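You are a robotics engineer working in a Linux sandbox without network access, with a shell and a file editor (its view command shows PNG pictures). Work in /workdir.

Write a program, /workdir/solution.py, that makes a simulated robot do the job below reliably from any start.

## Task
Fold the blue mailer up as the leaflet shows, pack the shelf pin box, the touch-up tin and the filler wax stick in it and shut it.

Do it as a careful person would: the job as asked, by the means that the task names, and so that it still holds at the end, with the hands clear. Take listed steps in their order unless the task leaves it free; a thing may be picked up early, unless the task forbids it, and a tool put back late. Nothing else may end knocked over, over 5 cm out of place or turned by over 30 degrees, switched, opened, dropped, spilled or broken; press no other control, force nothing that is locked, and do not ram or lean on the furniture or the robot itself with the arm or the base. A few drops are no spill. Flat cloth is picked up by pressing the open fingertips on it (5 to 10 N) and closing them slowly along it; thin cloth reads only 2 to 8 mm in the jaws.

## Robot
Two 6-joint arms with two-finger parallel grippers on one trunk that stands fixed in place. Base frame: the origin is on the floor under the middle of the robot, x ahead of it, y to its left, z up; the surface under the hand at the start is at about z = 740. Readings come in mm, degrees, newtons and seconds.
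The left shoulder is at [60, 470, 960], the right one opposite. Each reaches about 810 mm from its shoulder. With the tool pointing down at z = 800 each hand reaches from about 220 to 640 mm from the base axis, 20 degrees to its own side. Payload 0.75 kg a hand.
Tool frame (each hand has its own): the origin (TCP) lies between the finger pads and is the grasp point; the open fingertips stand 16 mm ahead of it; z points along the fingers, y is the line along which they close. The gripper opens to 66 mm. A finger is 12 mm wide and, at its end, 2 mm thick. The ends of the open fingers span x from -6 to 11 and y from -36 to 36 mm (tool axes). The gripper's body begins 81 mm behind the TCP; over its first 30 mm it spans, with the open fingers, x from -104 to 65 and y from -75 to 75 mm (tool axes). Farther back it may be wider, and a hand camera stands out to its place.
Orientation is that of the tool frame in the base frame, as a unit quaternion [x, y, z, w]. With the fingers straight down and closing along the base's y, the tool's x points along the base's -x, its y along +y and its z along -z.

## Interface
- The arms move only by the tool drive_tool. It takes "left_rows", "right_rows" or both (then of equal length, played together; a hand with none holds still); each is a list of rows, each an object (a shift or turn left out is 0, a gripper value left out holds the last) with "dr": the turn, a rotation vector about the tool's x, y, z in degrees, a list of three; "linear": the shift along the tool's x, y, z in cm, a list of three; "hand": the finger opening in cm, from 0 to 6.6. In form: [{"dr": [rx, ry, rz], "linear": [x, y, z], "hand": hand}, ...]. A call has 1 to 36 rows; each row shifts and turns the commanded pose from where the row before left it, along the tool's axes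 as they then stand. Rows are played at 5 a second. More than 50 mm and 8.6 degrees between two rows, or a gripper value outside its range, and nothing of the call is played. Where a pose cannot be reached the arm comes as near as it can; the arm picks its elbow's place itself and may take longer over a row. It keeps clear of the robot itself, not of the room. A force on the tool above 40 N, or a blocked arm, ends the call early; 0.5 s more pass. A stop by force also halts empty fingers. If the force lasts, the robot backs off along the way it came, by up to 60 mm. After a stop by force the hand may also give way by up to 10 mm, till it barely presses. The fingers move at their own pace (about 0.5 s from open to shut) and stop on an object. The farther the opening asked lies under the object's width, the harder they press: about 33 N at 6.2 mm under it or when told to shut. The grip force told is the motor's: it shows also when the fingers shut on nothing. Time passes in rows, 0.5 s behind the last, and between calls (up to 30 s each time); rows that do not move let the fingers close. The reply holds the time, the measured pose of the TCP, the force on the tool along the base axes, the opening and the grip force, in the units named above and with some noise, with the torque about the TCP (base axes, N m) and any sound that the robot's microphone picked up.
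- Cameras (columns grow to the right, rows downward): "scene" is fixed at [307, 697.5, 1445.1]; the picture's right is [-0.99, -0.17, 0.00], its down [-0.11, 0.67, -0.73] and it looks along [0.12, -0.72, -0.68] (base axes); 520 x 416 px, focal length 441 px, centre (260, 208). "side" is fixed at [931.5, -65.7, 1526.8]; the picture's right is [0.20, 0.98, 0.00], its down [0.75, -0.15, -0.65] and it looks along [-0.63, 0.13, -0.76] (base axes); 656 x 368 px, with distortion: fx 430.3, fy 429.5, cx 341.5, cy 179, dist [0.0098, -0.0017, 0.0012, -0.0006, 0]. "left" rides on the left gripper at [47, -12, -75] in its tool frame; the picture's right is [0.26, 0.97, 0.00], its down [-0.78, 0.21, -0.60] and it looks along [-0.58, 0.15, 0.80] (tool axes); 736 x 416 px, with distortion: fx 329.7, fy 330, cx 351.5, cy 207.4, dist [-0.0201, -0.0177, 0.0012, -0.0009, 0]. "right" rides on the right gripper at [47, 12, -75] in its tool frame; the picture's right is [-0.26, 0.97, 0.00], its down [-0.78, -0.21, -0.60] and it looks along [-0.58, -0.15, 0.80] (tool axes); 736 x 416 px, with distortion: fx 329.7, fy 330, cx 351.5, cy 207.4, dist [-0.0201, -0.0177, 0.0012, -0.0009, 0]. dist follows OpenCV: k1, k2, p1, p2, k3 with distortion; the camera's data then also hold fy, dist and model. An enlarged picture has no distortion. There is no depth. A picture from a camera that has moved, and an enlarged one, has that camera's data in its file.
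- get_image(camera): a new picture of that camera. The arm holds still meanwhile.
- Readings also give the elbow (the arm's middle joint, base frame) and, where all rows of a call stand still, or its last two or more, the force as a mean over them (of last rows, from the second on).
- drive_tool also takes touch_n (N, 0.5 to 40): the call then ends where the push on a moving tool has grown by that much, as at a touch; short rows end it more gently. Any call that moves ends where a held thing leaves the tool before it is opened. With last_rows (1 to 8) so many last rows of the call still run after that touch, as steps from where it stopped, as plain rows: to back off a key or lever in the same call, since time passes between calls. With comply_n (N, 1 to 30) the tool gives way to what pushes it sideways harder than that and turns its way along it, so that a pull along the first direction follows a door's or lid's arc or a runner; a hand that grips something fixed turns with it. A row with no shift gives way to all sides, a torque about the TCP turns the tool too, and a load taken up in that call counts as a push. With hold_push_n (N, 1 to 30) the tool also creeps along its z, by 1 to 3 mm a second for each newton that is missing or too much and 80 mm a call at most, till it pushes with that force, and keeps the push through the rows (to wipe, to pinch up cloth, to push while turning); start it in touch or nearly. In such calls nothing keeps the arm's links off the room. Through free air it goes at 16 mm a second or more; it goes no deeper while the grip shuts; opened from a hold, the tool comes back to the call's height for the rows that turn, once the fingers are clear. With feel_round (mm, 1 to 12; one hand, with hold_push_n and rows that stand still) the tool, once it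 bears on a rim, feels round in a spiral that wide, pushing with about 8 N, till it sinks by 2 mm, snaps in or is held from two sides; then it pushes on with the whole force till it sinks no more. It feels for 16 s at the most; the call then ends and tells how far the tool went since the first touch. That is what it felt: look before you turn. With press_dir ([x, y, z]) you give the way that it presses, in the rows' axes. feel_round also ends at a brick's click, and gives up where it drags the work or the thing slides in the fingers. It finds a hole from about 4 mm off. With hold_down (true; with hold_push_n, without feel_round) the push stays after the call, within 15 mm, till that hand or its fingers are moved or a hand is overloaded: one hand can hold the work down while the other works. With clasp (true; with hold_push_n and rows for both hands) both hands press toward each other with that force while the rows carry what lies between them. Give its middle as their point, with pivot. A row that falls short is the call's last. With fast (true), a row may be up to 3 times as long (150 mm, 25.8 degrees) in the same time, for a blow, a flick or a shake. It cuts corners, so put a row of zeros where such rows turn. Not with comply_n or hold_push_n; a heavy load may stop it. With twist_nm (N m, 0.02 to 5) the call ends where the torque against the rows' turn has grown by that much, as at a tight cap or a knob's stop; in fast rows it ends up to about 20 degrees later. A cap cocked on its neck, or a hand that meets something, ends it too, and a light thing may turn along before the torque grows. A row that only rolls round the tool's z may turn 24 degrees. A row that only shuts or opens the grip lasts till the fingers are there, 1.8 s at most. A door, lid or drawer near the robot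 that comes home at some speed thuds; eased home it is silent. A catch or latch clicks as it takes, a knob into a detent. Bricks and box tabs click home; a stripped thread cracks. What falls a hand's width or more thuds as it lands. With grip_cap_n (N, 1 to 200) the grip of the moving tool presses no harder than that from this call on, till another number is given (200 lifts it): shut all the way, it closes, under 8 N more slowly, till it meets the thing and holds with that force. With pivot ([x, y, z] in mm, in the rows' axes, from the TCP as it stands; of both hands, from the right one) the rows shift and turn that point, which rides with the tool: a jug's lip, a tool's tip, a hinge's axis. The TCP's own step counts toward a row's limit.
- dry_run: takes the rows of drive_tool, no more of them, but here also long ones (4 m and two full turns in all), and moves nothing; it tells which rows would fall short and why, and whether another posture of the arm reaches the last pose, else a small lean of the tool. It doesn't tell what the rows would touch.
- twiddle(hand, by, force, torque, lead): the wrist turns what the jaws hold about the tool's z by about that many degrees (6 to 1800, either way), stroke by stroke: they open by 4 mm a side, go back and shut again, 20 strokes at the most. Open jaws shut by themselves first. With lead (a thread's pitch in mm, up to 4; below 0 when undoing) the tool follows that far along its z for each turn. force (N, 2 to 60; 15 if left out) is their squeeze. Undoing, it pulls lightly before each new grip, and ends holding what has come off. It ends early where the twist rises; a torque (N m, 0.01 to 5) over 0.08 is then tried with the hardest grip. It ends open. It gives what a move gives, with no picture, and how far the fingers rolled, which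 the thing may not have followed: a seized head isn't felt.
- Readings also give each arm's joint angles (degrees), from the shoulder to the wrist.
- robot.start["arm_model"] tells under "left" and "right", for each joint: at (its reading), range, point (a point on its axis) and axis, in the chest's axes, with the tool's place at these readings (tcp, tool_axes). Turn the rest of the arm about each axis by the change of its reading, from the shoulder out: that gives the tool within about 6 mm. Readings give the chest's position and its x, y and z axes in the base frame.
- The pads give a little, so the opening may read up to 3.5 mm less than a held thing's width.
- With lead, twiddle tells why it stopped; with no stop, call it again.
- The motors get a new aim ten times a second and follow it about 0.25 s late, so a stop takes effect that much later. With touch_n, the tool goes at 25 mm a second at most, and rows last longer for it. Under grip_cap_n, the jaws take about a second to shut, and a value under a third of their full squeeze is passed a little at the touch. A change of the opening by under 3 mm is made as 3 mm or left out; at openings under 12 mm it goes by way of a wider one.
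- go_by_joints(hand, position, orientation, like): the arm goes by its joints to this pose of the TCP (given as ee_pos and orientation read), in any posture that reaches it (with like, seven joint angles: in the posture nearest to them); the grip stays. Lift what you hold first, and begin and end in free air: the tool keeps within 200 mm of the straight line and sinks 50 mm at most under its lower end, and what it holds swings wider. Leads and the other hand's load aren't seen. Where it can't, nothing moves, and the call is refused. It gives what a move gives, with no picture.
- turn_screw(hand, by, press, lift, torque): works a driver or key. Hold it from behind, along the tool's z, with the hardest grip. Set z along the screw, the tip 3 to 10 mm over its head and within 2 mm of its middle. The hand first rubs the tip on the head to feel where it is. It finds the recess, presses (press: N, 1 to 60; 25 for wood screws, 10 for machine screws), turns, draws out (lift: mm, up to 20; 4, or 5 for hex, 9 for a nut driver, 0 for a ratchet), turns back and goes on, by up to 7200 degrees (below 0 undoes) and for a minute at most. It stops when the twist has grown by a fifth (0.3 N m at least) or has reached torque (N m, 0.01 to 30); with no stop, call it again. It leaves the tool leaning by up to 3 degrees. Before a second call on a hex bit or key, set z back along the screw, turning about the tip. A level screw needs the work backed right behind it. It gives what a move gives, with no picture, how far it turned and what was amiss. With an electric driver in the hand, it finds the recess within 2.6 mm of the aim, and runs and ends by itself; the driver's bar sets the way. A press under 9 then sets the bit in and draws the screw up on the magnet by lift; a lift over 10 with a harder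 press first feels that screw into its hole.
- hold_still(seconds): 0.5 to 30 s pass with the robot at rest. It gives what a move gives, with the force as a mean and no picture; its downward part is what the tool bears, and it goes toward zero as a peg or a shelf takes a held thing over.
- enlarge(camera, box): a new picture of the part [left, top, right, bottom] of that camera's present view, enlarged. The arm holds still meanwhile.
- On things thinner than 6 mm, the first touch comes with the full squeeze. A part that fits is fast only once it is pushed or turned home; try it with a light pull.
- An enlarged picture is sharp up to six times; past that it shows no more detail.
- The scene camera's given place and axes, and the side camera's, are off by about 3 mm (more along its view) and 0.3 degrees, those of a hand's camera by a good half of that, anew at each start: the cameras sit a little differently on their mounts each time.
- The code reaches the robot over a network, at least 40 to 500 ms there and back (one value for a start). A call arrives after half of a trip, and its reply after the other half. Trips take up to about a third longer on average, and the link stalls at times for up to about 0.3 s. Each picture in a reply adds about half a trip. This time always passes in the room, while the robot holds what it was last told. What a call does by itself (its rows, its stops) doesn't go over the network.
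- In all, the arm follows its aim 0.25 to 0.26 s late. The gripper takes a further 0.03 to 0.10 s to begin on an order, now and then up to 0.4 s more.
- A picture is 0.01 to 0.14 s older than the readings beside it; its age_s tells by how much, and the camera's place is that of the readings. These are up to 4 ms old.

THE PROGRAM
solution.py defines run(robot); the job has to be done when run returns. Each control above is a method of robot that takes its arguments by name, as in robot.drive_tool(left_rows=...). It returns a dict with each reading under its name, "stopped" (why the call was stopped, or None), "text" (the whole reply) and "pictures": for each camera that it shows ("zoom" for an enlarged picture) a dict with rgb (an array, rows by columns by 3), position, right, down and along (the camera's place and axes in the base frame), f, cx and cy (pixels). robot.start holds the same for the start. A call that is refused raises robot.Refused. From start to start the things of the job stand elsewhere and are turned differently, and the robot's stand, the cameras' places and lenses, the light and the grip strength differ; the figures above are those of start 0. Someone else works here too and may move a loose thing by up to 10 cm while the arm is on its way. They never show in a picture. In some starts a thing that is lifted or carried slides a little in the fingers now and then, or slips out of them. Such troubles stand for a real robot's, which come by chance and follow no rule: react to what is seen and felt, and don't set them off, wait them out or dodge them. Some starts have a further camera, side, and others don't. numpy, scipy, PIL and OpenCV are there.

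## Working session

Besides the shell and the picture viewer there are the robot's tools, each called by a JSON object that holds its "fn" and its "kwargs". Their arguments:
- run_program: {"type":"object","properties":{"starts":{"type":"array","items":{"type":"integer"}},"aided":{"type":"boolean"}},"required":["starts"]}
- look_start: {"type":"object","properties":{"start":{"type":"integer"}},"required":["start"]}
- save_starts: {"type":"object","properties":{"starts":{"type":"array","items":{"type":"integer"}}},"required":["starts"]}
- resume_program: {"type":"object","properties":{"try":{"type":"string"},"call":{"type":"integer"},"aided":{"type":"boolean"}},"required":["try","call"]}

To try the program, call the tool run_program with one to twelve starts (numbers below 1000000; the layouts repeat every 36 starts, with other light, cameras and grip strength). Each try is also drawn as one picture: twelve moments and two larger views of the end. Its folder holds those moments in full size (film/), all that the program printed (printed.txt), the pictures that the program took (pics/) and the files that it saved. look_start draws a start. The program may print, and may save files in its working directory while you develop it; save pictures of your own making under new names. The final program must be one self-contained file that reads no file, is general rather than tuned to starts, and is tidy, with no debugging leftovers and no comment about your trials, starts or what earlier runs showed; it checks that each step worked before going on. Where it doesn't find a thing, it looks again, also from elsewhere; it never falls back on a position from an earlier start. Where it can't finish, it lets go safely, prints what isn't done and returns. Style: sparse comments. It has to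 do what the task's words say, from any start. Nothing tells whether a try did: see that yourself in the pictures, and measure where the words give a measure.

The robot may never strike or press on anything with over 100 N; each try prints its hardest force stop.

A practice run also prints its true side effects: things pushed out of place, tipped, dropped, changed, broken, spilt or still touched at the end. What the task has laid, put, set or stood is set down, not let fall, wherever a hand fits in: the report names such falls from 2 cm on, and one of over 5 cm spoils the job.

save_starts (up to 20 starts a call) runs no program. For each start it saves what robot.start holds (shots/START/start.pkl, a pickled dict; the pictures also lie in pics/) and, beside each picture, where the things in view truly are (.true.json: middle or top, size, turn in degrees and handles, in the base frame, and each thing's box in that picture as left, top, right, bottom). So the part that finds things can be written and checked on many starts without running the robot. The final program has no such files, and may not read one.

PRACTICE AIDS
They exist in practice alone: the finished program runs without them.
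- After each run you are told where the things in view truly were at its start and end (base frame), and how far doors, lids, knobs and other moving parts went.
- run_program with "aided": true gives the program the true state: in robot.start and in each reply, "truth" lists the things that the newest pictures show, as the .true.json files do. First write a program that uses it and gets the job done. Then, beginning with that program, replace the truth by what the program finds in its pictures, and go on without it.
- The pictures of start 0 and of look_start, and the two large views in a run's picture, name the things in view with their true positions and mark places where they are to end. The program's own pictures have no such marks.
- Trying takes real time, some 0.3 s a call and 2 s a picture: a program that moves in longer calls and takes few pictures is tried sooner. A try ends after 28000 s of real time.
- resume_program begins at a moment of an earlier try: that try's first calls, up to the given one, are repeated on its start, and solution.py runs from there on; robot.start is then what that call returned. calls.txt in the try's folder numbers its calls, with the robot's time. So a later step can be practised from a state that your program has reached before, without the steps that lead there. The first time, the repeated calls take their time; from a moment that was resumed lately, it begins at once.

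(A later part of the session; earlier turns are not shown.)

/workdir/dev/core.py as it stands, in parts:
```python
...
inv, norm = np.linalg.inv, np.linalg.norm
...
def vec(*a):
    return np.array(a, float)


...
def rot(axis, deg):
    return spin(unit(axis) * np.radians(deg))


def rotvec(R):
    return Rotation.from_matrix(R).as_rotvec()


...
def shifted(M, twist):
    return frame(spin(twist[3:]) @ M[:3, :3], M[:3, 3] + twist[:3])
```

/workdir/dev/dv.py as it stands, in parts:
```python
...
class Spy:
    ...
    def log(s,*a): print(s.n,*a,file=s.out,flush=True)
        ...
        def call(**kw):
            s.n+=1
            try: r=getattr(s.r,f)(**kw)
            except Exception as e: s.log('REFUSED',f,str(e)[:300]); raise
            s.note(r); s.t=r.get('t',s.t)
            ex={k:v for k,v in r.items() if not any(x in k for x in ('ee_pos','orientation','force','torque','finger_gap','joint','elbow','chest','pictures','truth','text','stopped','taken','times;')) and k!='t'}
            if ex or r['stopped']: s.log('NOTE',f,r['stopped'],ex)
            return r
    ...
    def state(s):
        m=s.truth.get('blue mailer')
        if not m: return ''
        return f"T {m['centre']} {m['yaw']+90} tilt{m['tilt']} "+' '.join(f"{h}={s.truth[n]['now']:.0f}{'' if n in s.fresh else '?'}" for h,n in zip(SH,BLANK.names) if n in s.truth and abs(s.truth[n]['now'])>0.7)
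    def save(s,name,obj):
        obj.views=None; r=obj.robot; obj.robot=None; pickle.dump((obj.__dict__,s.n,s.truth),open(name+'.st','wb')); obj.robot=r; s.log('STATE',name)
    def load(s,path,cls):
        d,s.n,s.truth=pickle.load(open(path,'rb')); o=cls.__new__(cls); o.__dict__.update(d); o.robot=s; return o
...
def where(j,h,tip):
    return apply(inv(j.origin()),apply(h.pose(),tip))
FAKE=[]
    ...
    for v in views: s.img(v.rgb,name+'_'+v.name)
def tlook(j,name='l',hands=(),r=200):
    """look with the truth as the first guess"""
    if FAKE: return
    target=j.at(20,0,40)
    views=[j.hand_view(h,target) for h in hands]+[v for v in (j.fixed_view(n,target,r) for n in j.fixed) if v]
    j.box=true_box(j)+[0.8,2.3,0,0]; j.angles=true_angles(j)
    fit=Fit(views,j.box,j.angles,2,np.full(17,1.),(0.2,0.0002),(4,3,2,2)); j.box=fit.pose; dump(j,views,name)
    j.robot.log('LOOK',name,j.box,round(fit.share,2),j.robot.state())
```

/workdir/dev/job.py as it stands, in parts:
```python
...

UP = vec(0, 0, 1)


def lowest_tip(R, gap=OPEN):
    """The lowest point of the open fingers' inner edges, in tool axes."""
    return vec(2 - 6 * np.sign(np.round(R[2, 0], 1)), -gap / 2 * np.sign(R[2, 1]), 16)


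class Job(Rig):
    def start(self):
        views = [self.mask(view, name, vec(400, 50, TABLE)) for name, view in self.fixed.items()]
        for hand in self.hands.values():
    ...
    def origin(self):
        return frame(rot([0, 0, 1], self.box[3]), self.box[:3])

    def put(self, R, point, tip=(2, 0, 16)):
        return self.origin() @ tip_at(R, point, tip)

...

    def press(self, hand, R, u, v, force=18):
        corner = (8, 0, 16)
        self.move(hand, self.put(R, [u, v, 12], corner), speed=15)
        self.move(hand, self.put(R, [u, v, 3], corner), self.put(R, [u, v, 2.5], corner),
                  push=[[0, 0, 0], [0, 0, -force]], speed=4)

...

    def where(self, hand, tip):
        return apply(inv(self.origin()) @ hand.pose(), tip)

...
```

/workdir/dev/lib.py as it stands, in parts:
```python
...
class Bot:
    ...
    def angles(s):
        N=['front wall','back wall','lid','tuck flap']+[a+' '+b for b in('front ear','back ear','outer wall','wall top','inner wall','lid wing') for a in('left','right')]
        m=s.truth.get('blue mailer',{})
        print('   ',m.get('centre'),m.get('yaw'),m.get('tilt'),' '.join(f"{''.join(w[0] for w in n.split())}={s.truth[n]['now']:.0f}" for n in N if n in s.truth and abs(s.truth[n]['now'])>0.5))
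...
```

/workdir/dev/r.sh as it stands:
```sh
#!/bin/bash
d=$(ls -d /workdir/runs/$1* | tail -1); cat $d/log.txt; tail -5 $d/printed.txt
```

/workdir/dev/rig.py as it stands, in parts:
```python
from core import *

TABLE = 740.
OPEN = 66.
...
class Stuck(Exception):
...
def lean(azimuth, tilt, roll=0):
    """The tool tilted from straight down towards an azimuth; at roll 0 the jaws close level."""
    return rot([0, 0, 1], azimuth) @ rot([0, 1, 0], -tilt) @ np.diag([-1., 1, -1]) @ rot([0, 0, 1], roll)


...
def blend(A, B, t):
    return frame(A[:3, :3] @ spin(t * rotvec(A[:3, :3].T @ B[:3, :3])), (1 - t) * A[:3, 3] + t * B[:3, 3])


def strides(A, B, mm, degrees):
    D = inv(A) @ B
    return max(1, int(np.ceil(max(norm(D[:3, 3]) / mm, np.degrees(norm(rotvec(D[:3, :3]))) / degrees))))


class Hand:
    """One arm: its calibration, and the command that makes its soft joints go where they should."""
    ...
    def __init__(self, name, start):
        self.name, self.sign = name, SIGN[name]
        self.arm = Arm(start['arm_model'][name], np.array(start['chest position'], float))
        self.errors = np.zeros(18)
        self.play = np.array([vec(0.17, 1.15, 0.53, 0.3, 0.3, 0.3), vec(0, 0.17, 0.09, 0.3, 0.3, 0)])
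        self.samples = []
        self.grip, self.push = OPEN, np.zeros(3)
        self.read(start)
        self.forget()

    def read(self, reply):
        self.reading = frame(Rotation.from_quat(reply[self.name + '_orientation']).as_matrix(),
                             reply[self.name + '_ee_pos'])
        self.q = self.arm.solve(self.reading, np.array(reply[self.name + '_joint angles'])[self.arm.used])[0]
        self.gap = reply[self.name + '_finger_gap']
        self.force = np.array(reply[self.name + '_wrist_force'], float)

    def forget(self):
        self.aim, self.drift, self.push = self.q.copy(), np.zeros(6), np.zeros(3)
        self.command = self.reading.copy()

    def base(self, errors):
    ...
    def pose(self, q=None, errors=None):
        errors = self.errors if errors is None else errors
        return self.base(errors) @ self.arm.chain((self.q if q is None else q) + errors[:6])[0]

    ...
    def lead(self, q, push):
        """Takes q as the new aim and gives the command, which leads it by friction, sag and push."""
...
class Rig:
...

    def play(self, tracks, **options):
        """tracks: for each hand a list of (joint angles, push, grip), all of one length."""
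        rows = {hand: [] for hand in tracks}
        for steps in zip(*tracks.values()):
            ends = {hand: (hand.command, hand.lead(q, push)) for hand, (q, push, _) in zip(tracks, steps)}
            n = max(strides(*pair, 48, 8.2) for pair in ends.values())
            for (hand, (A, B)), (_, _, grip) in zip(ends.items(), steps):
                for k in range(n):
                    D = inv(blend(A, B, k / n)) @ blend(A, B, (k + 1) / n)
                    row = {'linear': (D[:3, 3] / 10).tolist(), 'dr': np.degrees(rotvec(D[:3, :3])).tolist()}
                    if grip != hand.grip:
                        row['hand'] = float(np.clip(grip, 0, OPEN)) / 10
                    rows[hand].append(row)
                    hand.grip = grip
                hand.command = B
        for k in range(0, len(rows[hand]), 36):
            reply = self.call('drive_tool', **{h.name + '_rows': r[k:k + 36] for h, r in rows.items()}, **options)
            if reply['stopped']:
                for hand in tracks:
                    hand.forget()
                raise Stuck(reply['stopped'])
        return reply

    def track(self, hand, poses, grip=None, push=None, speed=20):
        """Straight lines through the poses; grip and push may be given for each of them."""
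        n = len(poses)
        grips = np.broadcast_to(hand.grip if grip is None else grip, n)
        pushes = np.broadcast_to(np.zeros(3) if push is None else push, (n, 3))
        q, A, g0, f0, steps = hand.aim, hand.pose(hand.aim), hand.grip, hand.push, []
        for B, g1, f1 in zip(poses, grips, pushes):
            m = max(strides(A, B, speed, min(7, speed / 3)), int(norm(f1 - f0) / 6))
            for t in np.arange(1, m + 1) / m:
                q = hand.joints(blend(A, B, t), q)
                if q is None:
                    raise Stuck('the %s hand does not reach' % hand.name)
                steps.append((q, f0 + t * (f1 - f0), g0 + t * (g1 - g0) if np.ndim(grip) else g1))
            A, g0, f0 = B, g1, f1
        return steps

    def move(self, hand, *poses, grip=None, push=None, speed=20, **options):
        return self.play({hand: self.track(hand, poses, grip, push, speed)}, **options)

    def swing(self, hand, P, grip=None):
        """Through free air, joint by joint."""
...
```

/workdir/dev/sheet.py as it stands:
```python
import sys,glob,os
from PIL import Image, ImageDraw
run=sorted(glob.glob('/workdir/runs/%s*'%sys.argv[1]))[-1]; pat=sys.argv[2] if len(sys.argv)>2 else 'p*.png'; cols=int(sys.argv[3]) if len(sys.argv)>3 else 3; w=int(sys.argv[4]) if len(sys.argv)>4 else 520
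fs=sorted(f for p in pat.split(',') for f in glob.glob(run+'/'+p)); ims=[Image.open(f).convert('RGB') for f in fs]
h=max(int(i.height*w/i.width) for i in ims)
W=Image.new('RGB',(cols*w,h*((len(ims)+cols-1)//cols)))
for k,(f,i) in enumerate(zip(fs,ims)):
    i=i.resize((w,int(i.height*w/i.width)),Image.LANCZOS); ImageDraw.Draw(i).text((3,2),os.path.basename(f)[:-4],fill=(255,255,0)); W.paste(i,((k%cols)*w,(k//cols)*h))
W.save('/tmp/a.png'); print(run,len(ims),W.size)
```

```bash
cd /workdir; python3 - <<'E'
s=open('dev/job.py').read()
a=s.index("    def press(self"); b=s.index("    def where(self")
new='''    def angle(self, name):
        return self.angles[BLANK.index[name]]

    def press(self, hand, R, u, v, force=18, grip=OPEN):
        corner = (2 - 6 * np.sign(round(R[2, 0], 1)), 0, 16)
        self.move(hand, self.put(R, [u, v, 12], corner), speed=15, grip=grip)
        self.move(hand, self.put(R, [u, v, 3], corner), self.put(R, [u, v, 2.5], corner),
                  push=[NONE, -force * UP], speed=4)

    def ease(self, hand, rise=15):
        P = hand.pose(hand.aim)
        self.move(hand, P, *[shifted(P, vec(0, 0, h, 0, 0, 0)) for h in (4, 12, rise)], speed=20)

    def scoop(self, hand, R, hinge, out, radius, force=10):
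        """Lifts a flat flap by pressing a fingertip against its edge."""
        out, tip = vec(*out, 0), lowest_tip(R)

        def at(angle, r):
            return self.put(R, vec(*hinge, 0) + r * (cos(angle) * out + sin(angle) * UP), tip)

        def push(inward, up):
            return self.origin()[:3, :3] @ (up * UP - inward * out)

        self.move(hand, self.put(R, vec(*hinge, 12) + (radius + 4) * out, tip), grip=OPEN)
        self.move(hand, at(0, radius + 4), at(0, radius + 4), push=[NONE, -4 * UP], speed=4)
        self.move(hand, at(0, radius), push=push(force, -2), speed=2)
        arc = [(5, 1), (12, 1), (22, 0.9), (32, 0.8), (42, 0.7), (52, 0.6)]
        self.move(hand, *[at(angle, radius) for angle, _ in arc],
                  push=[push(force * share * cos(angle), 1 - force * share * sin(angle)) for angle, share in arc])
        self.robot.log('scoop', self.where(hand, tip), self.robot.state())
        self.move(hand, at(50, radius + 12), at(30, radius + 20))

    def front_stroke(self):
        """One finger holds the floor down beside the crease while the other brings the wall up."""
        hand, rest, press = self.left, self.angle('front'), -16 * UP

        def at(turn, gap, inside, w=3):
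            return self.put(rot([0, 1, 0], turn) @ lean(-90, 27), [inside - 54, 2.5, w], (8, gap / 2, 16))

        flat = rest < 7
        turn, inside = (-2.6, 12) if flat else (0, min(10, 64.5 - 61.3 * cos(rest) + rest / 12))
        if hand.pose(hand.aim)[2, 3] > TABLE + 80:
            self.swing(hand, at(turn, OPEN, inside, 90), OPEN)
        self.move(hand, at(turn, OPEN, inside, 12), speed=15)
        self.move(hand, *[at(turn, OPEN, inside)] * 2, push=[NONE, press], speed=4)
        if rest > 47:
            hand.spot = vec(8, 10, 16)
            stages = [(0, min(60, 61 * cos(rest) + 12), 8), (6, 32, 6), (12, 18, 5), (16, 7, 4), (20, 2, 3), (31, 2, 3)]
            self.move(hand, *[at(*s) for s in stages], grip=[s[1] for s in stages], push=press, speed=6, grip_cap_n=22)
            self.robot.log('pinch', hand.gap, self.robot.state())
            self.move(hand, at(22, 10, 5, 4), at(10, 14, 6, 10), at(0, 26, 12, 14), at(0, 26, 12, 90), grip=[10, 14, 26, 26])
        else:
            span = 60 if flat else inside + 61.3 * cos(rest) - 2
            self.move(hand, *[at(turn, span, inside)] * 5, push=press, grip=max(36, span - 18), grip_cap_n=12)
            hand.spot, span, turn = vec(8, 28, 16), hand.gap - 4, 32 if flat else 48
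            self.move(hand, at(turn, span, inside - 1), push=press, speed=21)
            self.robot.log('stroke', span, hand.gap, self.robot.state())
            self.move(hand, at(turn, span, inside - 1, 5), at(turn - 3, span + 4, inside - 2, 12), at(20, OPEN, -1, 12),
                      at(0, OPEN, 6, 14), grip=[span + 3, span + 6, OPEN, OPEN], speed=15)
        hand.spot = Hand.spot

    def crack_wing(self):
        holder, R = lean(80, 35), lean(-90, 25, -90)
        self.swing(self.right, self.put(holder, [172, -35, 90]), OPEN)
        self.press(self.right, holder, 172, -35, 22)
        self.swing(self.left, self.put(R, [174, 145, 90], lowest_tip(R)), OPEN)
        self.scoop(self.left, R, (174, 82), (0, 1), 52.3)
        self.ease(self.right, 90)

    def hold_floor(self, hand, u, v, R, force=20):
        self.swing(hand, self.put(R, [u, v, 100]), OPEN)
        self.press(hand, R, u, v, force)

    def lift_lid(self):
        hand, tip = self.left, (2, 33, 16)

        def under(back):
            lid = back + min(0.5 * back, 12)
            point = [54 + 61 * cos(back) + 60 * cos(lid), 80, 61 * sin(back) + 60 * sin(lid)]
            return self.put(lean(-90, 57, min(0, 1.1 * back - 90)), point, tip)

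        self.move(hand, self.put(lean(-90, 55, -90), [174, 146, 12], tip), grip=OPEN)
        self.move(hand, *[self.put(lean(-90, 55, -90), [174, v, w], tip) for v, w in ((140, 2), (120, 2), (96, 3))], speed=8)
        self.robot.log('under', self.where(hand, tip), self.robot.state())
        self.move(hand, *[under(back) for back in (10, 25, 40, 55, 70, 86)], speed=10)
        self.robot.log('lifted', self.where(hand, tip), self.robot.state())
        away = shifted(under(45), np.r_[self.origin()[:3, 1] * 75, 0, 0, 0])
        self.move(hand, under(70), under(55), under(45), away)

    def bend_back(self):
        """One finger pushes the back wall past upright while the other bends the lid back, out of the way."""
        hand, rest = self.left, self.angle('back')

        def at(back, roll, out, v=76):
            point = [54 + 48 * cos(back) + out * sin(back), v, 1.5 + 48 * sin(back) - out * cos(back)]
            return self.put(lean(-112, 72, roll - 180), point, (2, 33, 16))

        self.move(hand, shifted(at(rest, rest + 47, 14), np.r_[-85 * at(rest, 0, 0)[:3, 2], 0, 0, 0]), grip=OPEN)
        self.move(hand, at(rest, rest + 47, 14), speed=12)
        self.robot.log('in', self.robot.state())
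        for stage in (rest + 12, rest + 45, 5), (90, 82, 5), (100, 58, 5), (110, 44, 4), (121, 42, 3):
            self.move(hand, at(*stage), speed=9)
            self.robot.log(stage, self.where(hand, (2, 33, 16)), hand.force, self.robot.state())
        loose = at(92, 62, 16)
        self.move(hand, at(100, 58, 8), loose, shifted(loose, np.r_[-90 * loose[:3, 2], 0, 0, 0]), speed=15)

'''
s=s[:a]+new+s[b:]
s=s.replace("UP = vec(0, 0, 1)\n","""UP = vec(0, 0, 1)
NONE = np.zeros(3)


def cos(degrees):
    return np.cos(np.radians(degrees))


def sin(degrees):
    return np.sin(np.radians(degrees))
""")
open('dev/job.py','w').write(s)
s=open('dev/dv.py').read()
s=s.replace("    if FAKE: return\n    target","    if FAKE:\n        for k,v in fake.items(): j.angles[BLANK.index[k.replace('_',' ')]]=v\n        return\n    target").replace("def tlook(j,name='l',hands=(),r=200):","def tlook(j,name='l',hands=(),r=200,**fake):")
open('dev/dv.py','w').write(s)
E
cat > solution.py <<'E'
import sys; sys.path.insert(0,'/workdir/dev')
from dv import *
from job import *
def run(robot):
    spy=Spy(robot); j=spy.load('/workdir/runs/024_start2/one.st',Job)
    L,Rr=j.left,j.right; L.spot=Hand.spot
    for k in range(4):
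        j.front_stroke(); tlook(j,'f',[L],front=[40,70,94,94][k])
        if j.angle('front')>86: break
    spy.save('front',j)
    j.crack_wing(); tlook(j,'wing',left_wing=24)
    j.hold_floor(Rr,-15,-10,lean(180,0))
    spy.save('wing',j)
    j.lift_lid(); tlook(j,'lid',[L],back=58)
    spy.save('lid',j)
    j.bend_back(); tlook(j,'back',[L])
    spy.save('back',j)
E
python3 dev/fake.py; python3 -c "
import sys; sys.path.insert(0,'dev')
from job import *
print(lean(-90,27)[:,1])"
```

```text
left [  16.   25.   56.   26.   23. -128.] [ 60.  60. 114.  87.  87.  19.] step 9.3
right [  22.  -12.   65.    3.   34. -116.] [ 60.  53. 109.  43.  73. -50.] step 4.6
[1.000000e+00 6.123234e-17 0.000000e+00]
```

{"fn": "resume_program", "kwargs": {"try": "024_start2", "call": 69, "aided": true}}

```text
start 2: the program crashed; ended at 211 s after 27 calls; force stops 0; side effects: sp box is still touched; sp box front is still touched; picture: runs/025_start2/film.png
truly, at the start (base frame, mm): blue mailer middle [355.0, 51.0, 741.0], turned -98.0 degrees; shelf pin box middle [428.0, 408.0, 749.0], turned -58.0 degrees; blue mailer inside top [359.0, 51.0, 743.0], turned -98.0 degrees; touch-up tin middle [602.0, 251.0, 749.0], turned -122.0 degrees; filler wax stick middle [445.0, -258.0, 748.0], turned -22.0 degrees; blue mailer right outer wall middle [338.0, -71.0, 741.0], turned to -0.0 degrees (shut 90.0, open 0.0); blue mailer right wall top middle [333.0, -105.0, 741.0], turned to 0.0 degrees (shut 90.0, open 0.0); blue mailer right back ear middle [421.0, -73.0, 741.0], turned to 0.0 degrees (shut 90.0, open 0.0); blue mailer right front ear middle [257.0, -50.0, 741.0], turned to -0.0 degrees (shut 90.0, open 0.0); blue mailer right inner wall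 middle [328.0, -138.0, 741.0], turned to 0.0 degrees (shut 90.0, open 0.0); blue mailer left inner wall middle [381.0, 241.0, 741.0], turned to 0.0 degrees (shut 90.0, open 0.0); blue mailer back wall middle [439.0, 40.0, 741.0], turned to -0.0 degrees (shut 90.0, open 0.0); blue mailer left wall top middle [376.0, 208.0, 741.0], turned to 0.0 degrees (shut 90.0, open 0.0); blue mailer front wall middle [271.0, 63.0, 741.0], turned to 0.0 degrees (shut 90.0, open 0.0); blue mailer right lid wing middle [506.0, -75.0, 741.0], turned to 0.0 degrees (shut 90.0, open 0.0); blue mailer left outer wall middle [372.0, 174.0, 741.0], turned to -0.0 degrees (shut 90.0, open 0.0)
truly, at the end (base frame, mm): blue mailer middle [357.0, 10.0, 741.0], turned -91.0 degrees; shelf pin box middle [428.0, 408.0, 749.0], turned -58.0 degrees; blue mailer inside top [361.0, 10.0, 743.0], turned -91.0 degrees; touch-up tin middle [602.0, 251.0, 749.0], turned -122.0 degrees; filler wax stick middle [445.0, -258.0, 748.0], turned -22.0 degrees; blue mailer front wall middle [315.0, 11.0, 769.0], turned to 112.4 degrees (shut 90.0, open 0.0); blue mailer left front ear middle [316.0, 125.0, 768.0], turned to -0.0 degrees (shut 90.0, open 0.0); blue mailer right front ear middle [312.0, -103.0, 768.0], turned to -0.0 degrees (shut 90.0, open 0.0); blue mailer back wall middle [442.0, 9.0, 742.0], turned to 0.0 degrees (shut 90.0, open 0.0); blue mailer left outer wall middle [359.0, 134.0, 742.0], turned to 0.2 degrees (shut 90.0, open 0.0); blue mailer right outer wall middle [355.0, -114.0, 742.0], turned to 0.0 degrees (shut 90.0, open 0.0); blue mailer left wall top middle [360.0, 168.0, 742.0], turned to -0.1 degrees (shut 90.0, open 0.0); blue mailer right wall top middle [354.0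, -148.0, 742.0], turned to 0.4 degrees (shut 90.0, open 0.0); blue mailer left back ear middle [442.0, 122.0, 742.0], turned to 0.2 degrees (shut 90.0, open 0.0); blue mailer right back ear middle [438.0, -105.0, 742.0], turned to 0.8 degrees (shut 90.0, open 0.0); blue mailer left inner wall middle [361.0, 201.0, 742.0], turned to -0.1 degrees (shut 90.0, open 0.0)
truly, parts that move: blue mailer right outer wall turns from 90 (shut) to 0 (open) degrees: -0 at the start, -0 to 0.6 on the way, 0 at the end; blue mailer right wall top turns from 90 (shut) to 0 (open) degrees: 0 at the start, 0 to 0.4 on the way, 0.4 at the end; blue mailer right back ear turns from 90 (shut) to 0 (open) degrees: 0 at the start, 0 to 0.8 on the way, 0.8 at the end; blue mailer right front ear turns from 90 (shut) to 0 (open) degrees: -0 at the start, -0 to -0 on the way, -0 at the end; blue mailer right inner wall turns from 90 (shut) to 0 (open) degrees: 0 at the start, 0 to 0.2 on the way, 0.2 at the end; blue mailer left inner wall turns from 90 (shut) to 0 (open) degrees: 0 at the start, -0.2 to 0 on the way, -0.1 at the end; blue mailer back wall turns from 90 (shut) to 0 (open) degrees: -0 at the start, -0.1 to 0.1 on the way, 0 at the end; blue mailer left wall top turns from 90 (shut) to 0 (open) degrees: 0 at the start, -0.2 to 0 on the way, -0.1 at the end
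Traceback (most recent call last):
  File "solution.py", line 8, in run
    j.front_stroke(); tlook(j,'f',[L],front=[40,70,94,94][k])
    ~~~~~~~~~~~~~~^^
  File "/workdir/dev/job.py", line 109, in front_stroke
    self.move(hand, *[at(*s) for s in stages], grip=[s[1] for s in stages], push=press, speed=6, grip_cap_n=22)
    ~~~~~~~~~^^^^^^^^^^^^^^^^^^^^^^^^^^^^^^^^^^^^^^^^^^^^^^^^^^^^^^^^^^^^^^^^^^^^^^^^^^^^^^^^^^^^^^^^^^^^^^^^^^
  File "/workdir/dev/rig.py", line 179, in move
    return self.play({hand: self.track(hand, poses, grip, push, speed)}, **options)
           ~~~~~~~~~^^^^^^^^^^^^^^^^^^^^^^^^^^^^^^^^^^^^^^^^^^^^^^^^^^^^^^^^^^^^^^^
  File "/workdir/dev/rig.py", line 159, in play
    raise Stuck(reply['stopped'])
rig.Stuck: stopped in row 17 (left hand): the held thing left the tool; the commanded pose is now the measured one
```

```bash
cd /workdir; dev/r.sh 025; python3 dev/sheet.py 025 'p*side.png' 3 450
```

```text
73 stroke 58.7 54.8 T [344.0, 5.0, 741.0] -3.0 tilt0 front=64 rbe=1
77 LOOK f [349.9   6.9 740.   -2.6] 0.94 T [349.0, 4.0, 742.0] -3.0 tilt0 front=29 rbe=1
81 stroke 47.7 42.5 T [349.0, 5.0, 741.0] -3.0 tilt0 front=95 rbe=1
85 LOOK f [353.7   6.9 740.   -3.1] 0.94 T [353.0, 4.0, 742.0] -3.0 tilt0 front=46 rbe=1
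89 stroke 33.0 34.1 T [351.0, 7.0, 741.0] -3.0 tilt0 front=105 rbe=1
93 LOOK f [359.3   7.6 740.   -3.8] 0.94 T [358.0, 5.0, 742.0] -4.0 tilt0 front=51 rbe=1
96 NOTE drive_tool stopped in row 17 (left hand): the held thing left the tool; the commanded pose is now the measured one {}
    return self.play({hand: self.track(hand, poses, grip, push, speed)}, **options)
           ~~~~~~~~~^^^^^^^^^^^^^^^^^^^^^^^^^^^^^^^^^^^^^^^^^^^^^^^^^^^^^^^^^^^^^^^
  File "/workdir/dev/rig.py", line 159, in play
    raise Stuck(reply['stopped'])
rig.Stuck: stopped in row 17 (left hand): the held thing left the tool; the commanded pose is now the measured one
/workdir/runs/025_start2 3 (1350, 255)
```

```bash
cd /workdir; python3 - <<'E'
s=open('dev/rig.py').read()
a=s.index("    def play(self, tracks"); b=s.index("    def track(self")
s=s[:a]+'''    def play(self, tracks, carrying=False, **options):
        """tracks: for each hand a list of (joint angles, push, grip), all of one length."""
        rows, step = {hand: [] for hand in tracks}, []
        for number, steps in enumerate(zip(*tracks.values())):
            ends = {hand: (hand.command, hand.lead(q, push)) for hand, (q, push, _) in zip(tracks, steps)}
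            n = max(strides(*pair, 48, 8.2) for pair in ends.values())
            step += [number] * n
            for (hand, (A, B)), (_, _, grip) in zip(ends.items(), steps):
                for k in range(n):
                    D = inv(blend(A, B, k / n)) @ blend(A, B, (k + 1) / n)
                    row = {'linear': (D[:3, 3] / 10).tolist(), 'dr': np.degrees(rotvec(D[:3, :3])).tolist()}
                    if grip != hand.grip:
                        row['hand'] = float(np.clip(grip, 0, OPEN)) / 10
                    rows[hand].append(row)
                    hand.grip = grip
                hand.command = B
        for k in range(0, len(step), 36):
            reply = self.call('drive_tool', **{h.name + '_rows': r[k:k + 36] for h, r in rows.items()}, **options)
            if reply['stopped']:
                for hand in tracks:
                    hand.forget()
                row = re.search(r'row (\\d+).*left the tool', reply['stopped'])
                if carrying or not row:
                    raise Stuck(reply['stopped'])
                rest = step[min(k + int(row[1]), len(step) - 1)]
                return self.play({hand: steps[rest:] for hand, steps in tracks.items()}, **options)
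        return reply

'''+s[b:]
s=s.replace("from core import *","import re\nfrom core import *")
s=s.replace("        self.command = self.reading.copy()\n","        self.command, self.grip = self.reading.copy(), self.gap + 0.01\n").replace("        self.grip, self.push = OPEN, np.zeros(3)\n","")
open('dev/rig.py','w').write(s)
E
cat > solution.py <<'E'
import sys; sys.path.insert(0,'/workdir/dev')
from dv import *
from job import *
def run(robot):
    spy=Spy(robot); j=spy.load('/workdir/runs/024_start2/one.st',Job)
    L,Rr=j.left,j.right
    if not FAKE: L.read(robot.start); L.forget()
    j.box=vec(358,12.5,740,-1); spy.n=96
    L.spot=vec(8,5,16); N=-16*UP
    def at(turn,gap,inside,w=3): return j.put(rot([0,1,0],turn)@lean(-90,27),[inside-54,2.5,w],(8,gap/2,16))
    def sh(t): spy.log(t,'gap',L.gap,spy.t,spy.state())
    for th,hold in ((120,0),(120,15),(135,0),(143,15)):
        j.move(L,at(th-90,2,3),push=N,grip=1,speed=9,grip_cap_n=25); sh(th)
        if hold: j.call('hold_still',seconds=hold); sh('held')
        j.move(L,at(th-92,10,3,5),at(10,30,8,12),at(0,60,10,12),grip=[10,30,60],speed=9); sh('open')
        j.call('hold_still',seconds=5); sh('later')
        tlook(j,'x')
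        j.move(L,*[at(0,60,7)]*2,push=[NONE,N],speed=4)
        st=[(0,45,7),(6,32,6),(12,18,5),(16,7,4),(20,2,3)]
        j.move(L,*[at(*s) for s in st],grip=[s[1] for s in st],push=N,speed=6); sh('pinched')
E
python3 dev/fake.py
```

```text
left [ 42.  36.  58.  37.  24. -68.] [ 58.  66. 102.  56.  85. -55.] step 3.4
```

{"fn": "resume_program", "kwargs": {"try": "025_start2", "call": 96, "aided": true}}

```text
start 2: the program crashed; ended at 277 s after 23 calls; force stops 0; side effects: sp box is still touched; sp box front is still touched; picture: runs/026_start2/film.png
truly, at the start (base frame, mm): blue mailer middle [355.0, 51.0, 741.0], turned -98.0 degrees; shelf pin box middle [428.0, 408.0, 749.0], turned -58.0 degrees; blue mailer inside top [359.0, 51.0, 743.0], turned -98.0 degrees; touch-up tin middle [602.0, 251.0, 749.0], turned -122.0 degrees; filler wax stick middle [445.0, -258.0, 748.0], turned -22.0 degrees; blue mailer right outer wall middle [338.0, -71.0, 741.0], turned to -0.0 degrees (shut 90.0, open 0.0); blue mailer right wall top middle [333.0, -105.0, 741.0], turned to 0.0 degrees (shut 90.0, open 0.0); blue mailer right back ear middle [421.0, -73.0, 741.0], turned to 0.0 degrees (shut 90.0, open 0.0); blue mailer right front ear middle [257.0, -50.0, 741.0], turned to -0.0 degrees (shut 90.0, open 0.0); blue mailer right inner wall middle [328.0, -138.0, 741.0], turned to 0.0 degrees (shut 90.0, open 0.0); blue mailer left inner wall middle [381.0, 241.0, 741.0], turned to 0.0 degrees (shut 90.0, open 0.0); blue mailer back wall middle [439.0, 40.0, 741.0], turned to -0.0 degrees (shut 90.0, open 0.0); blue mailer left wall top middle [376.0, 208.0, 741.0], turned to 0.0 degrees (shut 90.0, open 0.0); blue mailer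 front wall middle [271.0, 63.0, 741.0], turned to 0.0 degrees (shut 90.0, open 0.0); blue mailer right lid wing middle [506.0, -75.0, 741.0], turned to 0.0 degrees (shut 90.0, open 0.0); blue mailer left outer wall middle [372.0, 174.0, 741.0], turned to -0.0 degrees (shut 90.0, open 0.0)
truly, at the end (base frame, mm): blue mailer middle [381.0, 7.0, 741.0], turned -87.0 degrees; shelf pin box middle [428.0, 408.0, 749.0], turned -58.0 degrees; blue mailer inside top [385.0, 7.0, 743.0], turned -87.0 degrees; touch-up tin middle [602.0, 251.0, 749.0], turned -122.0 degrees; filler wax stick middle [445.0, -258.0, 748.0], turned -22.0 degrees; blue mailer front wall middle [337.0, 5.0, 770.0], turned to 109.4 degrees (shut 90.0, open 0.0); blue mailer left front ear middle [332.0, 119.0, 769.0], turned to -0.0 degrees (shut 90.0, open 0.0); blue mailer right front ear middle [342.0, -108.0, 769.0], turned to -0.0 degrees (shut 90.0, open 0.0); blue mailer left outer wall middle [376.0, 131.0, 742.0], turned to 0.1 degrees (shut 90.0, open 0.0); blue mailer back wall middle [466.0, 11.0, 742.0], turned to 0.0 degrees (shut 90.0, open 0.0); blue mailer right outer wall middle [387.0, -117.0, 742.0], turned to 0.0 degrees (shut 90.0, open 0.0); blue mailer left wall top middle [374.0, 165.0, 742.0], turned to -0.0 degrees (shut 90.0, open 0.0); blue mailer left back ear middle [459.0, 124.0, 742.0], turned to 0.4 degrees (shut 90.0, open 0.0); blue mailer right wall top middle [388.0, -151.0, 742.0], turned to 0.3 degrees (shut 90.0, open 0.0); blue mailer right back ear middle [469.0, -103.0, 742.0], turned to 0.8 degrees (shut 90.0, open 0.0); blue mailer left inner wall middle [373.0, 198.0, 742.0], turned to 0.0 degrees (shut 90.0, open 0.0)
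truly, parts that move: blue mailer right outer wall turns from 90 (shut) to 0 (open) degrees: -0 at the start, -0.1 to 0.6 on the way, 0 at the end; blue mailer right wall top turns from 90 (shut) to 0 (open) degrees: 0 at the start, 0 to 0.4 on the way, 0.3 at the end; blue mailer right back ear turns from 90 (shut) to 0 (open) degrees: 0 at the start, 0 to 0.8 on the way, 0.8 at the end; blue mailer right front ear turns from 90 (shut) to 0 (open) degrees: -0 at the start, -0 to -0 on the way, -0 at the end; blue mailer right inner wall turns from 90 (shut) to 0 (open) degrees: 0 at the start, 0 to 0.2 on the way, 0.2 at the end; blue mailer left inner wall turns from 90 (shut) to 0 (open) degrees: 0 at the start, -0.2 to 0 on the way, 0 at the end; blue mailer back wall turns from 90 (shut) to 0 (open) degrees: -0 at the start, -0.1 to 0.2 on the way, 0 at the end; blue mailer left wall top turns from 90 (shut) to 0 (open) degrees: 0 at the start, -0.2 to 0 on the way, -0 at the end
Traceback (most recent call last):
  File "solution.py", line 13, in run
    j.move(L,at(th-90,2,3),push=N,grip=1,speed=9,grip_cap_n=25); sh(th)
    ~~~~~~^^^^^^^^^^^^^^^^^^^^^^^^^^^^^^^^^^^^^^^^^^^^^^^^^^^^^
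  File "/workdir/dev/rig.py", line 184, in move
    return self.play({hand: self.track(hand, poses, grip, push, speed)}, **options)
                            ~~~~~~~~~~^^^^^^^^^^^^^^^^^^^^^^^^^^^^^^^^
  File "/workdir/dev/rig.py", line 178, in track
    raise Stuck('the %s hand does not reach' % hand.name)
rig.Stuck: the left hand does not reach
```

```bash
cd /workdir; dev/r.sh 026 | cut -c1-130
```

```text
97 120 gap 2.0 211.9 T [357.0, 12.0, 741.0] -1.0 tilt0 front=116 rbe=1
98 open gap 60.1 214.9 T [371.0, 8.0, 742.0] -2.0 tilt0 front=61 rbe=1
99 later gap 60.1 220.5 T [371.0, 8.0, 742.0] -2.0 tilt0 front=61 rbe=1
101 LOOK x [372.3   9.9 740.   -2.2] 0.96 T [371.0, 8.0, 742.0] -2.0 tilt0 front=61 rbe=1
103 pinched gap 3.1 226.3 T [368.0, 12.0, 741.0] 1.0 tilt0 front=105 rbe=1
104 120 gap 2.0 227.7 T [370.0, 11.0, 741.0] -1.0 tilt0 front=118 rbe=1
105 held gap 1.8 243.3 T [370.0, 10.0, 741.0] -1.0 tilt0 front=118 rbe=1
106 open gap 60.5 246.6 T [381.0, 6.0, 742.0] -1.0 tilt0 front=70 rbe=1
107 later gap 60.5 252.1 T [381.0, 6.0, 742.0] -1.0 tilt0 front=70 rbe=1
109 LOOK x [382.2   8.  740.   -1.5] 0.94 T [381.0, 6.0, 742.0] -1.0 tilt0 front=70 rbe=1
111 pinched gap 3.3 257.5 T [378.0, 10.0, 741.0] 2.0 tilt0 front=105 rbe=1
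112 135 gap 2.2 260.0 T [381.0, 8.0, 741.0] 0.0 tilt0 front=128 rbe=1
113 open gap 60.3 264.2 T [383.0, 6.0, 742.0] 0.0 tilt0 front=72 rbe=1
114 later gap 60.3 269.8 T [383.0, 6.0, 742.0] 0.0 tilt0 front=72 rbe=1
116 LOOK x [384.4   8.2 740.    0.4] 0.92 T [383.0, 6.0, 742.0] 0.0 tilt0 front=72 rbe=1
118 NOTE drive_tool stopped in row 15 (left hand): the held thing left the tool; the commanded pose is now the measured one {}
119 pinched gap 2.0 277.1 T [381.0, 7.0, 741.0] 3.0 tilt0 front=109 rbe=1
    return self.play({hand: self.track(hand, poses, grip, push, speed)}, **options)
                            ~~~~~~~~~~^^^^^^^^^^^^^^^^^^^^^^^^^^^^^^^^
  File "/workdir/dev/rig.py", line 178, in track
    raise Stuck('the %s hand does not reach' % hand.name)
rig.Stuck: the left hand does not reach
```

```bash
cd /workdir
cat > solution.py <<'E'
import sys; sys.path.insert(0,'/workdir/dev')
from dv import *
from job import *
def run(robot):
    spy=Spy(robot); j=spy.load('/workdir/runs/024_start2/one.st',Job)
    L,Rr=j.left,j.right
    if not FAKE: L.read(robot.start); L.forget()
    j.box=vec(358,12.5,740,-1); spy.n=96; L.spot=Hand.spot
    R=lean(-90,35)
    def sh(t): spy.log(t,where(j,L,(8,0,16)),L.force,spy.t,spy.state())
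    j.move(L,j.put(R,[-54,0,15]),j.put(R,[-54,0,100]),grip=30); tlook(j,'a')
    j.hold_floor(Rr,35,-50,lean(90,35))
    def at(th,r=42,o=5): return j.put(R,[-54-r*cos(th)-o*sin(th),40,1.5+r*sin(th)-o*cos(th)],(8,0,16))
    j.move(L,j.put(R,[-110,40,90]),j.put(R,[-110,40,40]),grip=0)
    for th,hold,f in ((120,0,0),(120,30,0),(150,0,0),(180,0,0),(180,0,15),(180,30,15)):
        arc=[at(a) for a in range(60,th+1,15)]
        j.move(L,*arc,speed=12)
        if f: j.move(L,at(th),push=-f*UP)
        sh(('at',th,hold,f))
        if hold: j.call('hold_still',seconds=hold)
        j.move(L,*arc[::-1],j.put(R,[-110,40,40]),speed=15); sh('  rest')
    j.call('hold_still',seconds=30); sh('later'); tlook(j,'b')
E
python3 dev/fake.py
```

```text
left [  46.   17.  103.   45.   19. -104.] [ 56.  37. 120.  77.  30. -71.] step 14.2
right [ 23. -12.  95.  14.  28. -93.] [ 43.  42. 111.  60.  72. -52.] step 4.2
```

```bash
cd /workdir; sed -i 's/hold_floor(Rr,35,-50/hold_floor(Rr,62,-50/' solution.py; python3 dev/fake.py
```

```text
left [  46.   17.  103.   45.   19. -104.] [ 56.  37. 120.  77.  30. -71.] step 14.2
right [ 23. -12.  90.  13.  31. -90.] [ 40.  44. 110.  55.  73. -52.] step 4.4
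```

{"fn": "resume_program", "kwargs": {"try": "025_start2", "call": 96, "aided": true}}

```text
start 2: the program ran to its end; ended at 348 s after 26 calls; force stops 0; side effects: sp box is still touched; sp box back is still touched; picture: runs/027_start2/film.png
truly, at the start (base frame, mm): blue mailer middle [355.0, 51.0, 741.0], turned -98.0 degrees; shelf pin box middle [428.0, 408.0, 749.0], turned -58.0 degrees; blue mailer inside top [359.0, 51.0, 743.0], turned -98.0 degrees; touch-up tin middle [602.0, 251.0, 749.0], turned -122.0 degrees; filler wax stick middle [445.0, -258.0, 748.0], turned -22.0 degrees; blue mailer right outer wall middle [338.0, -71.0, 741.0], turned to -0.0 degrees (shut 90.0, open 0.0); blue mailer right wall top middle [333.0, -105.0, 741.0], turned to 0.0 degrees (shut 90.0, open 0.0); blue mailer right back ear middle [421.0, -73.0, 741.0], turned to 0.0 degrees (shut 90.0, open 0.0); blue mailer right front ear middle [257.0, -50.0, 741.0], turned to -0.0 degrees (shut 90.0, open 0.0); blue mailer right inner wall middle [328.0, -138.0, 741.0], turned to 0.0 degrees (shut 90.0, open 0.0); blue mailer left inner wall middle [381.0, 241.0, 741.0], turned to 0.0 degrees (shut 90.0, open 0.0); blue mailer back wall middle [439.0, 40.0, 741.0], turned to -0.0 degrees (shut 90.0, open 0.0); blue mailer left wall top middle [376.0, 208.0, 741.0], turned to 0.0 degrees (shut 90.0, open 0.0); blue mailer front wall middle [271.0, 63.0, 741.0], turned to 0.0 degrees (shut 90.0, open 0.0); blue mailer right lid wing middle [506.0, -75.0, 741.0], turned to 0.0 degrees (shut 90.0, open 0.0); blue mailer left outer wall middle [372.0, 174.0, 741.0], turned to -0.0 degrees (shut 90.0, open 0.0)
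truly, at the end (base frame, mm): blue mailer middle [378.0, 7.0, 741.0], turned -94.0 degrees; shelf pin box middle [428.0, 408.0, 749.0], turned -58.0 degrees; blue mailer inside top [382.0, 7.0, 743.0], turned -94.0 degrees; touch-up tin middle [602.0, 251.0, 749.0], turned -122.0 degrees; filler wax stick middle [445.0, -258.0, 748.0], turned -22.0 degrees; blue mailer back wall middle [463.0, 2.0, 741.0], turned to -0.0 degrees (shut 90.0, open 0.0); blue mailer right back ear middle [454.0, -112.0, 742.0], turned to 0.8 degrees (shut 90.0, open 0.0); blue mailer front wall middle [328.0, 10.0, 772.0], turned to 96.1 degrees (shut 90.0, open 0.0); blue mailer left front ear middle [318.0, 118.0, 772.0], turned to -43.7 degrees (shut 90.0, open 0.0); blue mailer right outer wall middle [371.0, -117.0, 741.0], turned to 0.0 degrees (shut 90.0, open 0.0); blue mailer right lid wing middle [539.0, -108.0, 742.0], turned to 0.5 degrees (shut 90.0, open 0.0); blue mailer lid middle [546.0, -3.0, 742.0], turned to 0.4 degrees (shut 90.0, open 0.0); blue mailer right wall top middle [369.0, -151.0, 742.0], turned to 0.3 degrees (shut 90.0, open 0.0); blue mailer right front ear middle [305.0, -96.0, 772.0], turned to -43.7 degrees (shut 90.0, open 0.0); blue mailer left outer wall middle [386.0, 131.0, 742.0], turned to 0.1 degrees (shut 90.0, open 0.0); blue mailer right inner wall middle [367.0, -184.0, 742.0], turned to 0.2 degrees (shut 90.0, open 0.0)
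truly, parts that move: blue mailer right outer wall turns from 90 (shut) to 0 (open) degrees: -0 at the start, -0 to -0 on the way, 0 at the end; blue mailer right wall top turns from 90 (shut) to 0 (open) degrees: 0 at the start, 0 to 0.4 on the way, 0.3 at the end; blue mailer right back ear turns from 90 (shut) to 0 (open) degrees: 0 at the start, 0 to 0.8 on the way, 0.8 at the end; blue mailer right front ear turns from 90 (shut) to 0 (open) degrees: -0 at the start, -76.3 to -0 on the way, -43.7 at the end; blue mailer right inner wall turns from 90 (shut) to 0 (open) degrees: 0 at the start, 0 to 0.2 on the way, 0.2 at the end; blue mailer left inner wall turns from 90 (shut) to 0 (open) degrees: 0 at the start, -0.1 to 0 on the way, -0 at the end; blue mailer back wall turns from 90 (shut) to 0 (open) degrees: -0 at the start, -0 to 0.1 on the way, -0 at the end; blue mailer left wall top turns from 90 (shut) to 0 (open) degrees: 0 at the start, -0.1 to 0 on the way, -0.1 at the end
```

```bash
cd /workdir; dev/r.sh 027 | cut -c1-150; python3 dev/sheet.py 027 'p*b_*.png' 2 600
```

```text
99 LOOK a [378.9   8.6 740.   -3.5] 0.96 T [378.0, 6.0, 742.0] -4.0 tilt0 front=58 rbe=1
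104 ('at', 120, 0, 0) [-37.7  35.6  52.9] [-7.9  6.6  3.3] 224.5 T [378.0, 7.0, 741.0] -3.0 tilt0 front=110 rbe=1
105   rest [-107.8   42.3   44.5] [ 4.9 -5.  -4.4] 226.7 T [378.0, 7.0, 741.0] -3.0 tilt0 front=60 rbe=1
106 ('at', 120, 30, 0) [-37.2  36.1  52.7] [-8.5  6.   3.7] 228.7 T [378.0, 7.0, 741.0] -3.0 tilt0 front=110 rbe=1
108   rest [-107.4   41.7   45. ] [ 5.8 -5.3 -3.8] 261.5 T [378.0, 7.0, 741.0] -3.0 tilt0 front=66 rbe=1
109 ('at', 150, 0, 0) [-19.7  35.   41.2] [-7.2  5.9  3.7] 263.9 T [378.0, 7.0, 741.0] -3.0 tilt0 front=132 rbe=1
110   rest [-106.9   42.    44.2] [ 4.6 -5.6 -4.9] 266.5 T [378.0, 7.0, 741.0] -3.0 tilt0 front=71 rbe=1
111 ('at', 180, 0, 0) [-12.9  29.3  31.7] [-12.8  11.1  17.2] 269.3 T [378.0, 7.0, 741.0] -3.0 tilt0 front=144 lfe=-16 rfe=-16 rbe=1
112   rest [-107.3   42.3   45. ] [ 4.3 -4.7 -3.9] 272.3 T [378.0, 7.0, 741.0] -4.0 tilt0 front=77 lfe=-8 rfe=-8 rbe=1
114 ('at', 180, 0, 15) [-9.5 29.5 26.3] [-1.8 -4.3 18.8] 276.1 T [378.0, 7.0, 741.0] -4.0 tilt0 front=151 lfe=-40 rfe=-40 rbe=1
115   rest [-107.9   42.3   44.7] [ 5.2 -5.8 -4.7] 279.4 T [379.0, 7.0, 741.0] -4.0 tilt0 front=84 lfe=-23 rfe=-23 rbe=1
117 ('at', 180, 30, 15) [-9.2 32.2 22.3] [-1.7 -3.5 15.7] 283.3 T [379.0, 7.0, 741.0] -4.0 tilt0 front=156 lfe=-58 rfe=-58 rbe=1
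119   rest [-107.7   43.7   44.7] [ 5.3 -5.9 -4.9] 317.1 T [378.0, 7.0, 741.0] -4.0 tilt0 front=96 lfe=-44 rfe=-44 rbe=1
120 later [-108.9   43.7   48.7] [ 1.3 -1.5 -2.3] 347.6 T [378.0, 7.0, 741.0] -4.0 tilt0 front=96 lfe=-44 rfe=-44 rbe=1
122 LOOK b [379.5   9.3 740.   -3.5] 0.92 T [378.0, 7.0, 741.0] -4.0 tilt0 front=96 lfe=-44 rfe=-44 rbe=1
/workdir/runs/027_start2 2 (1200, 480)
```

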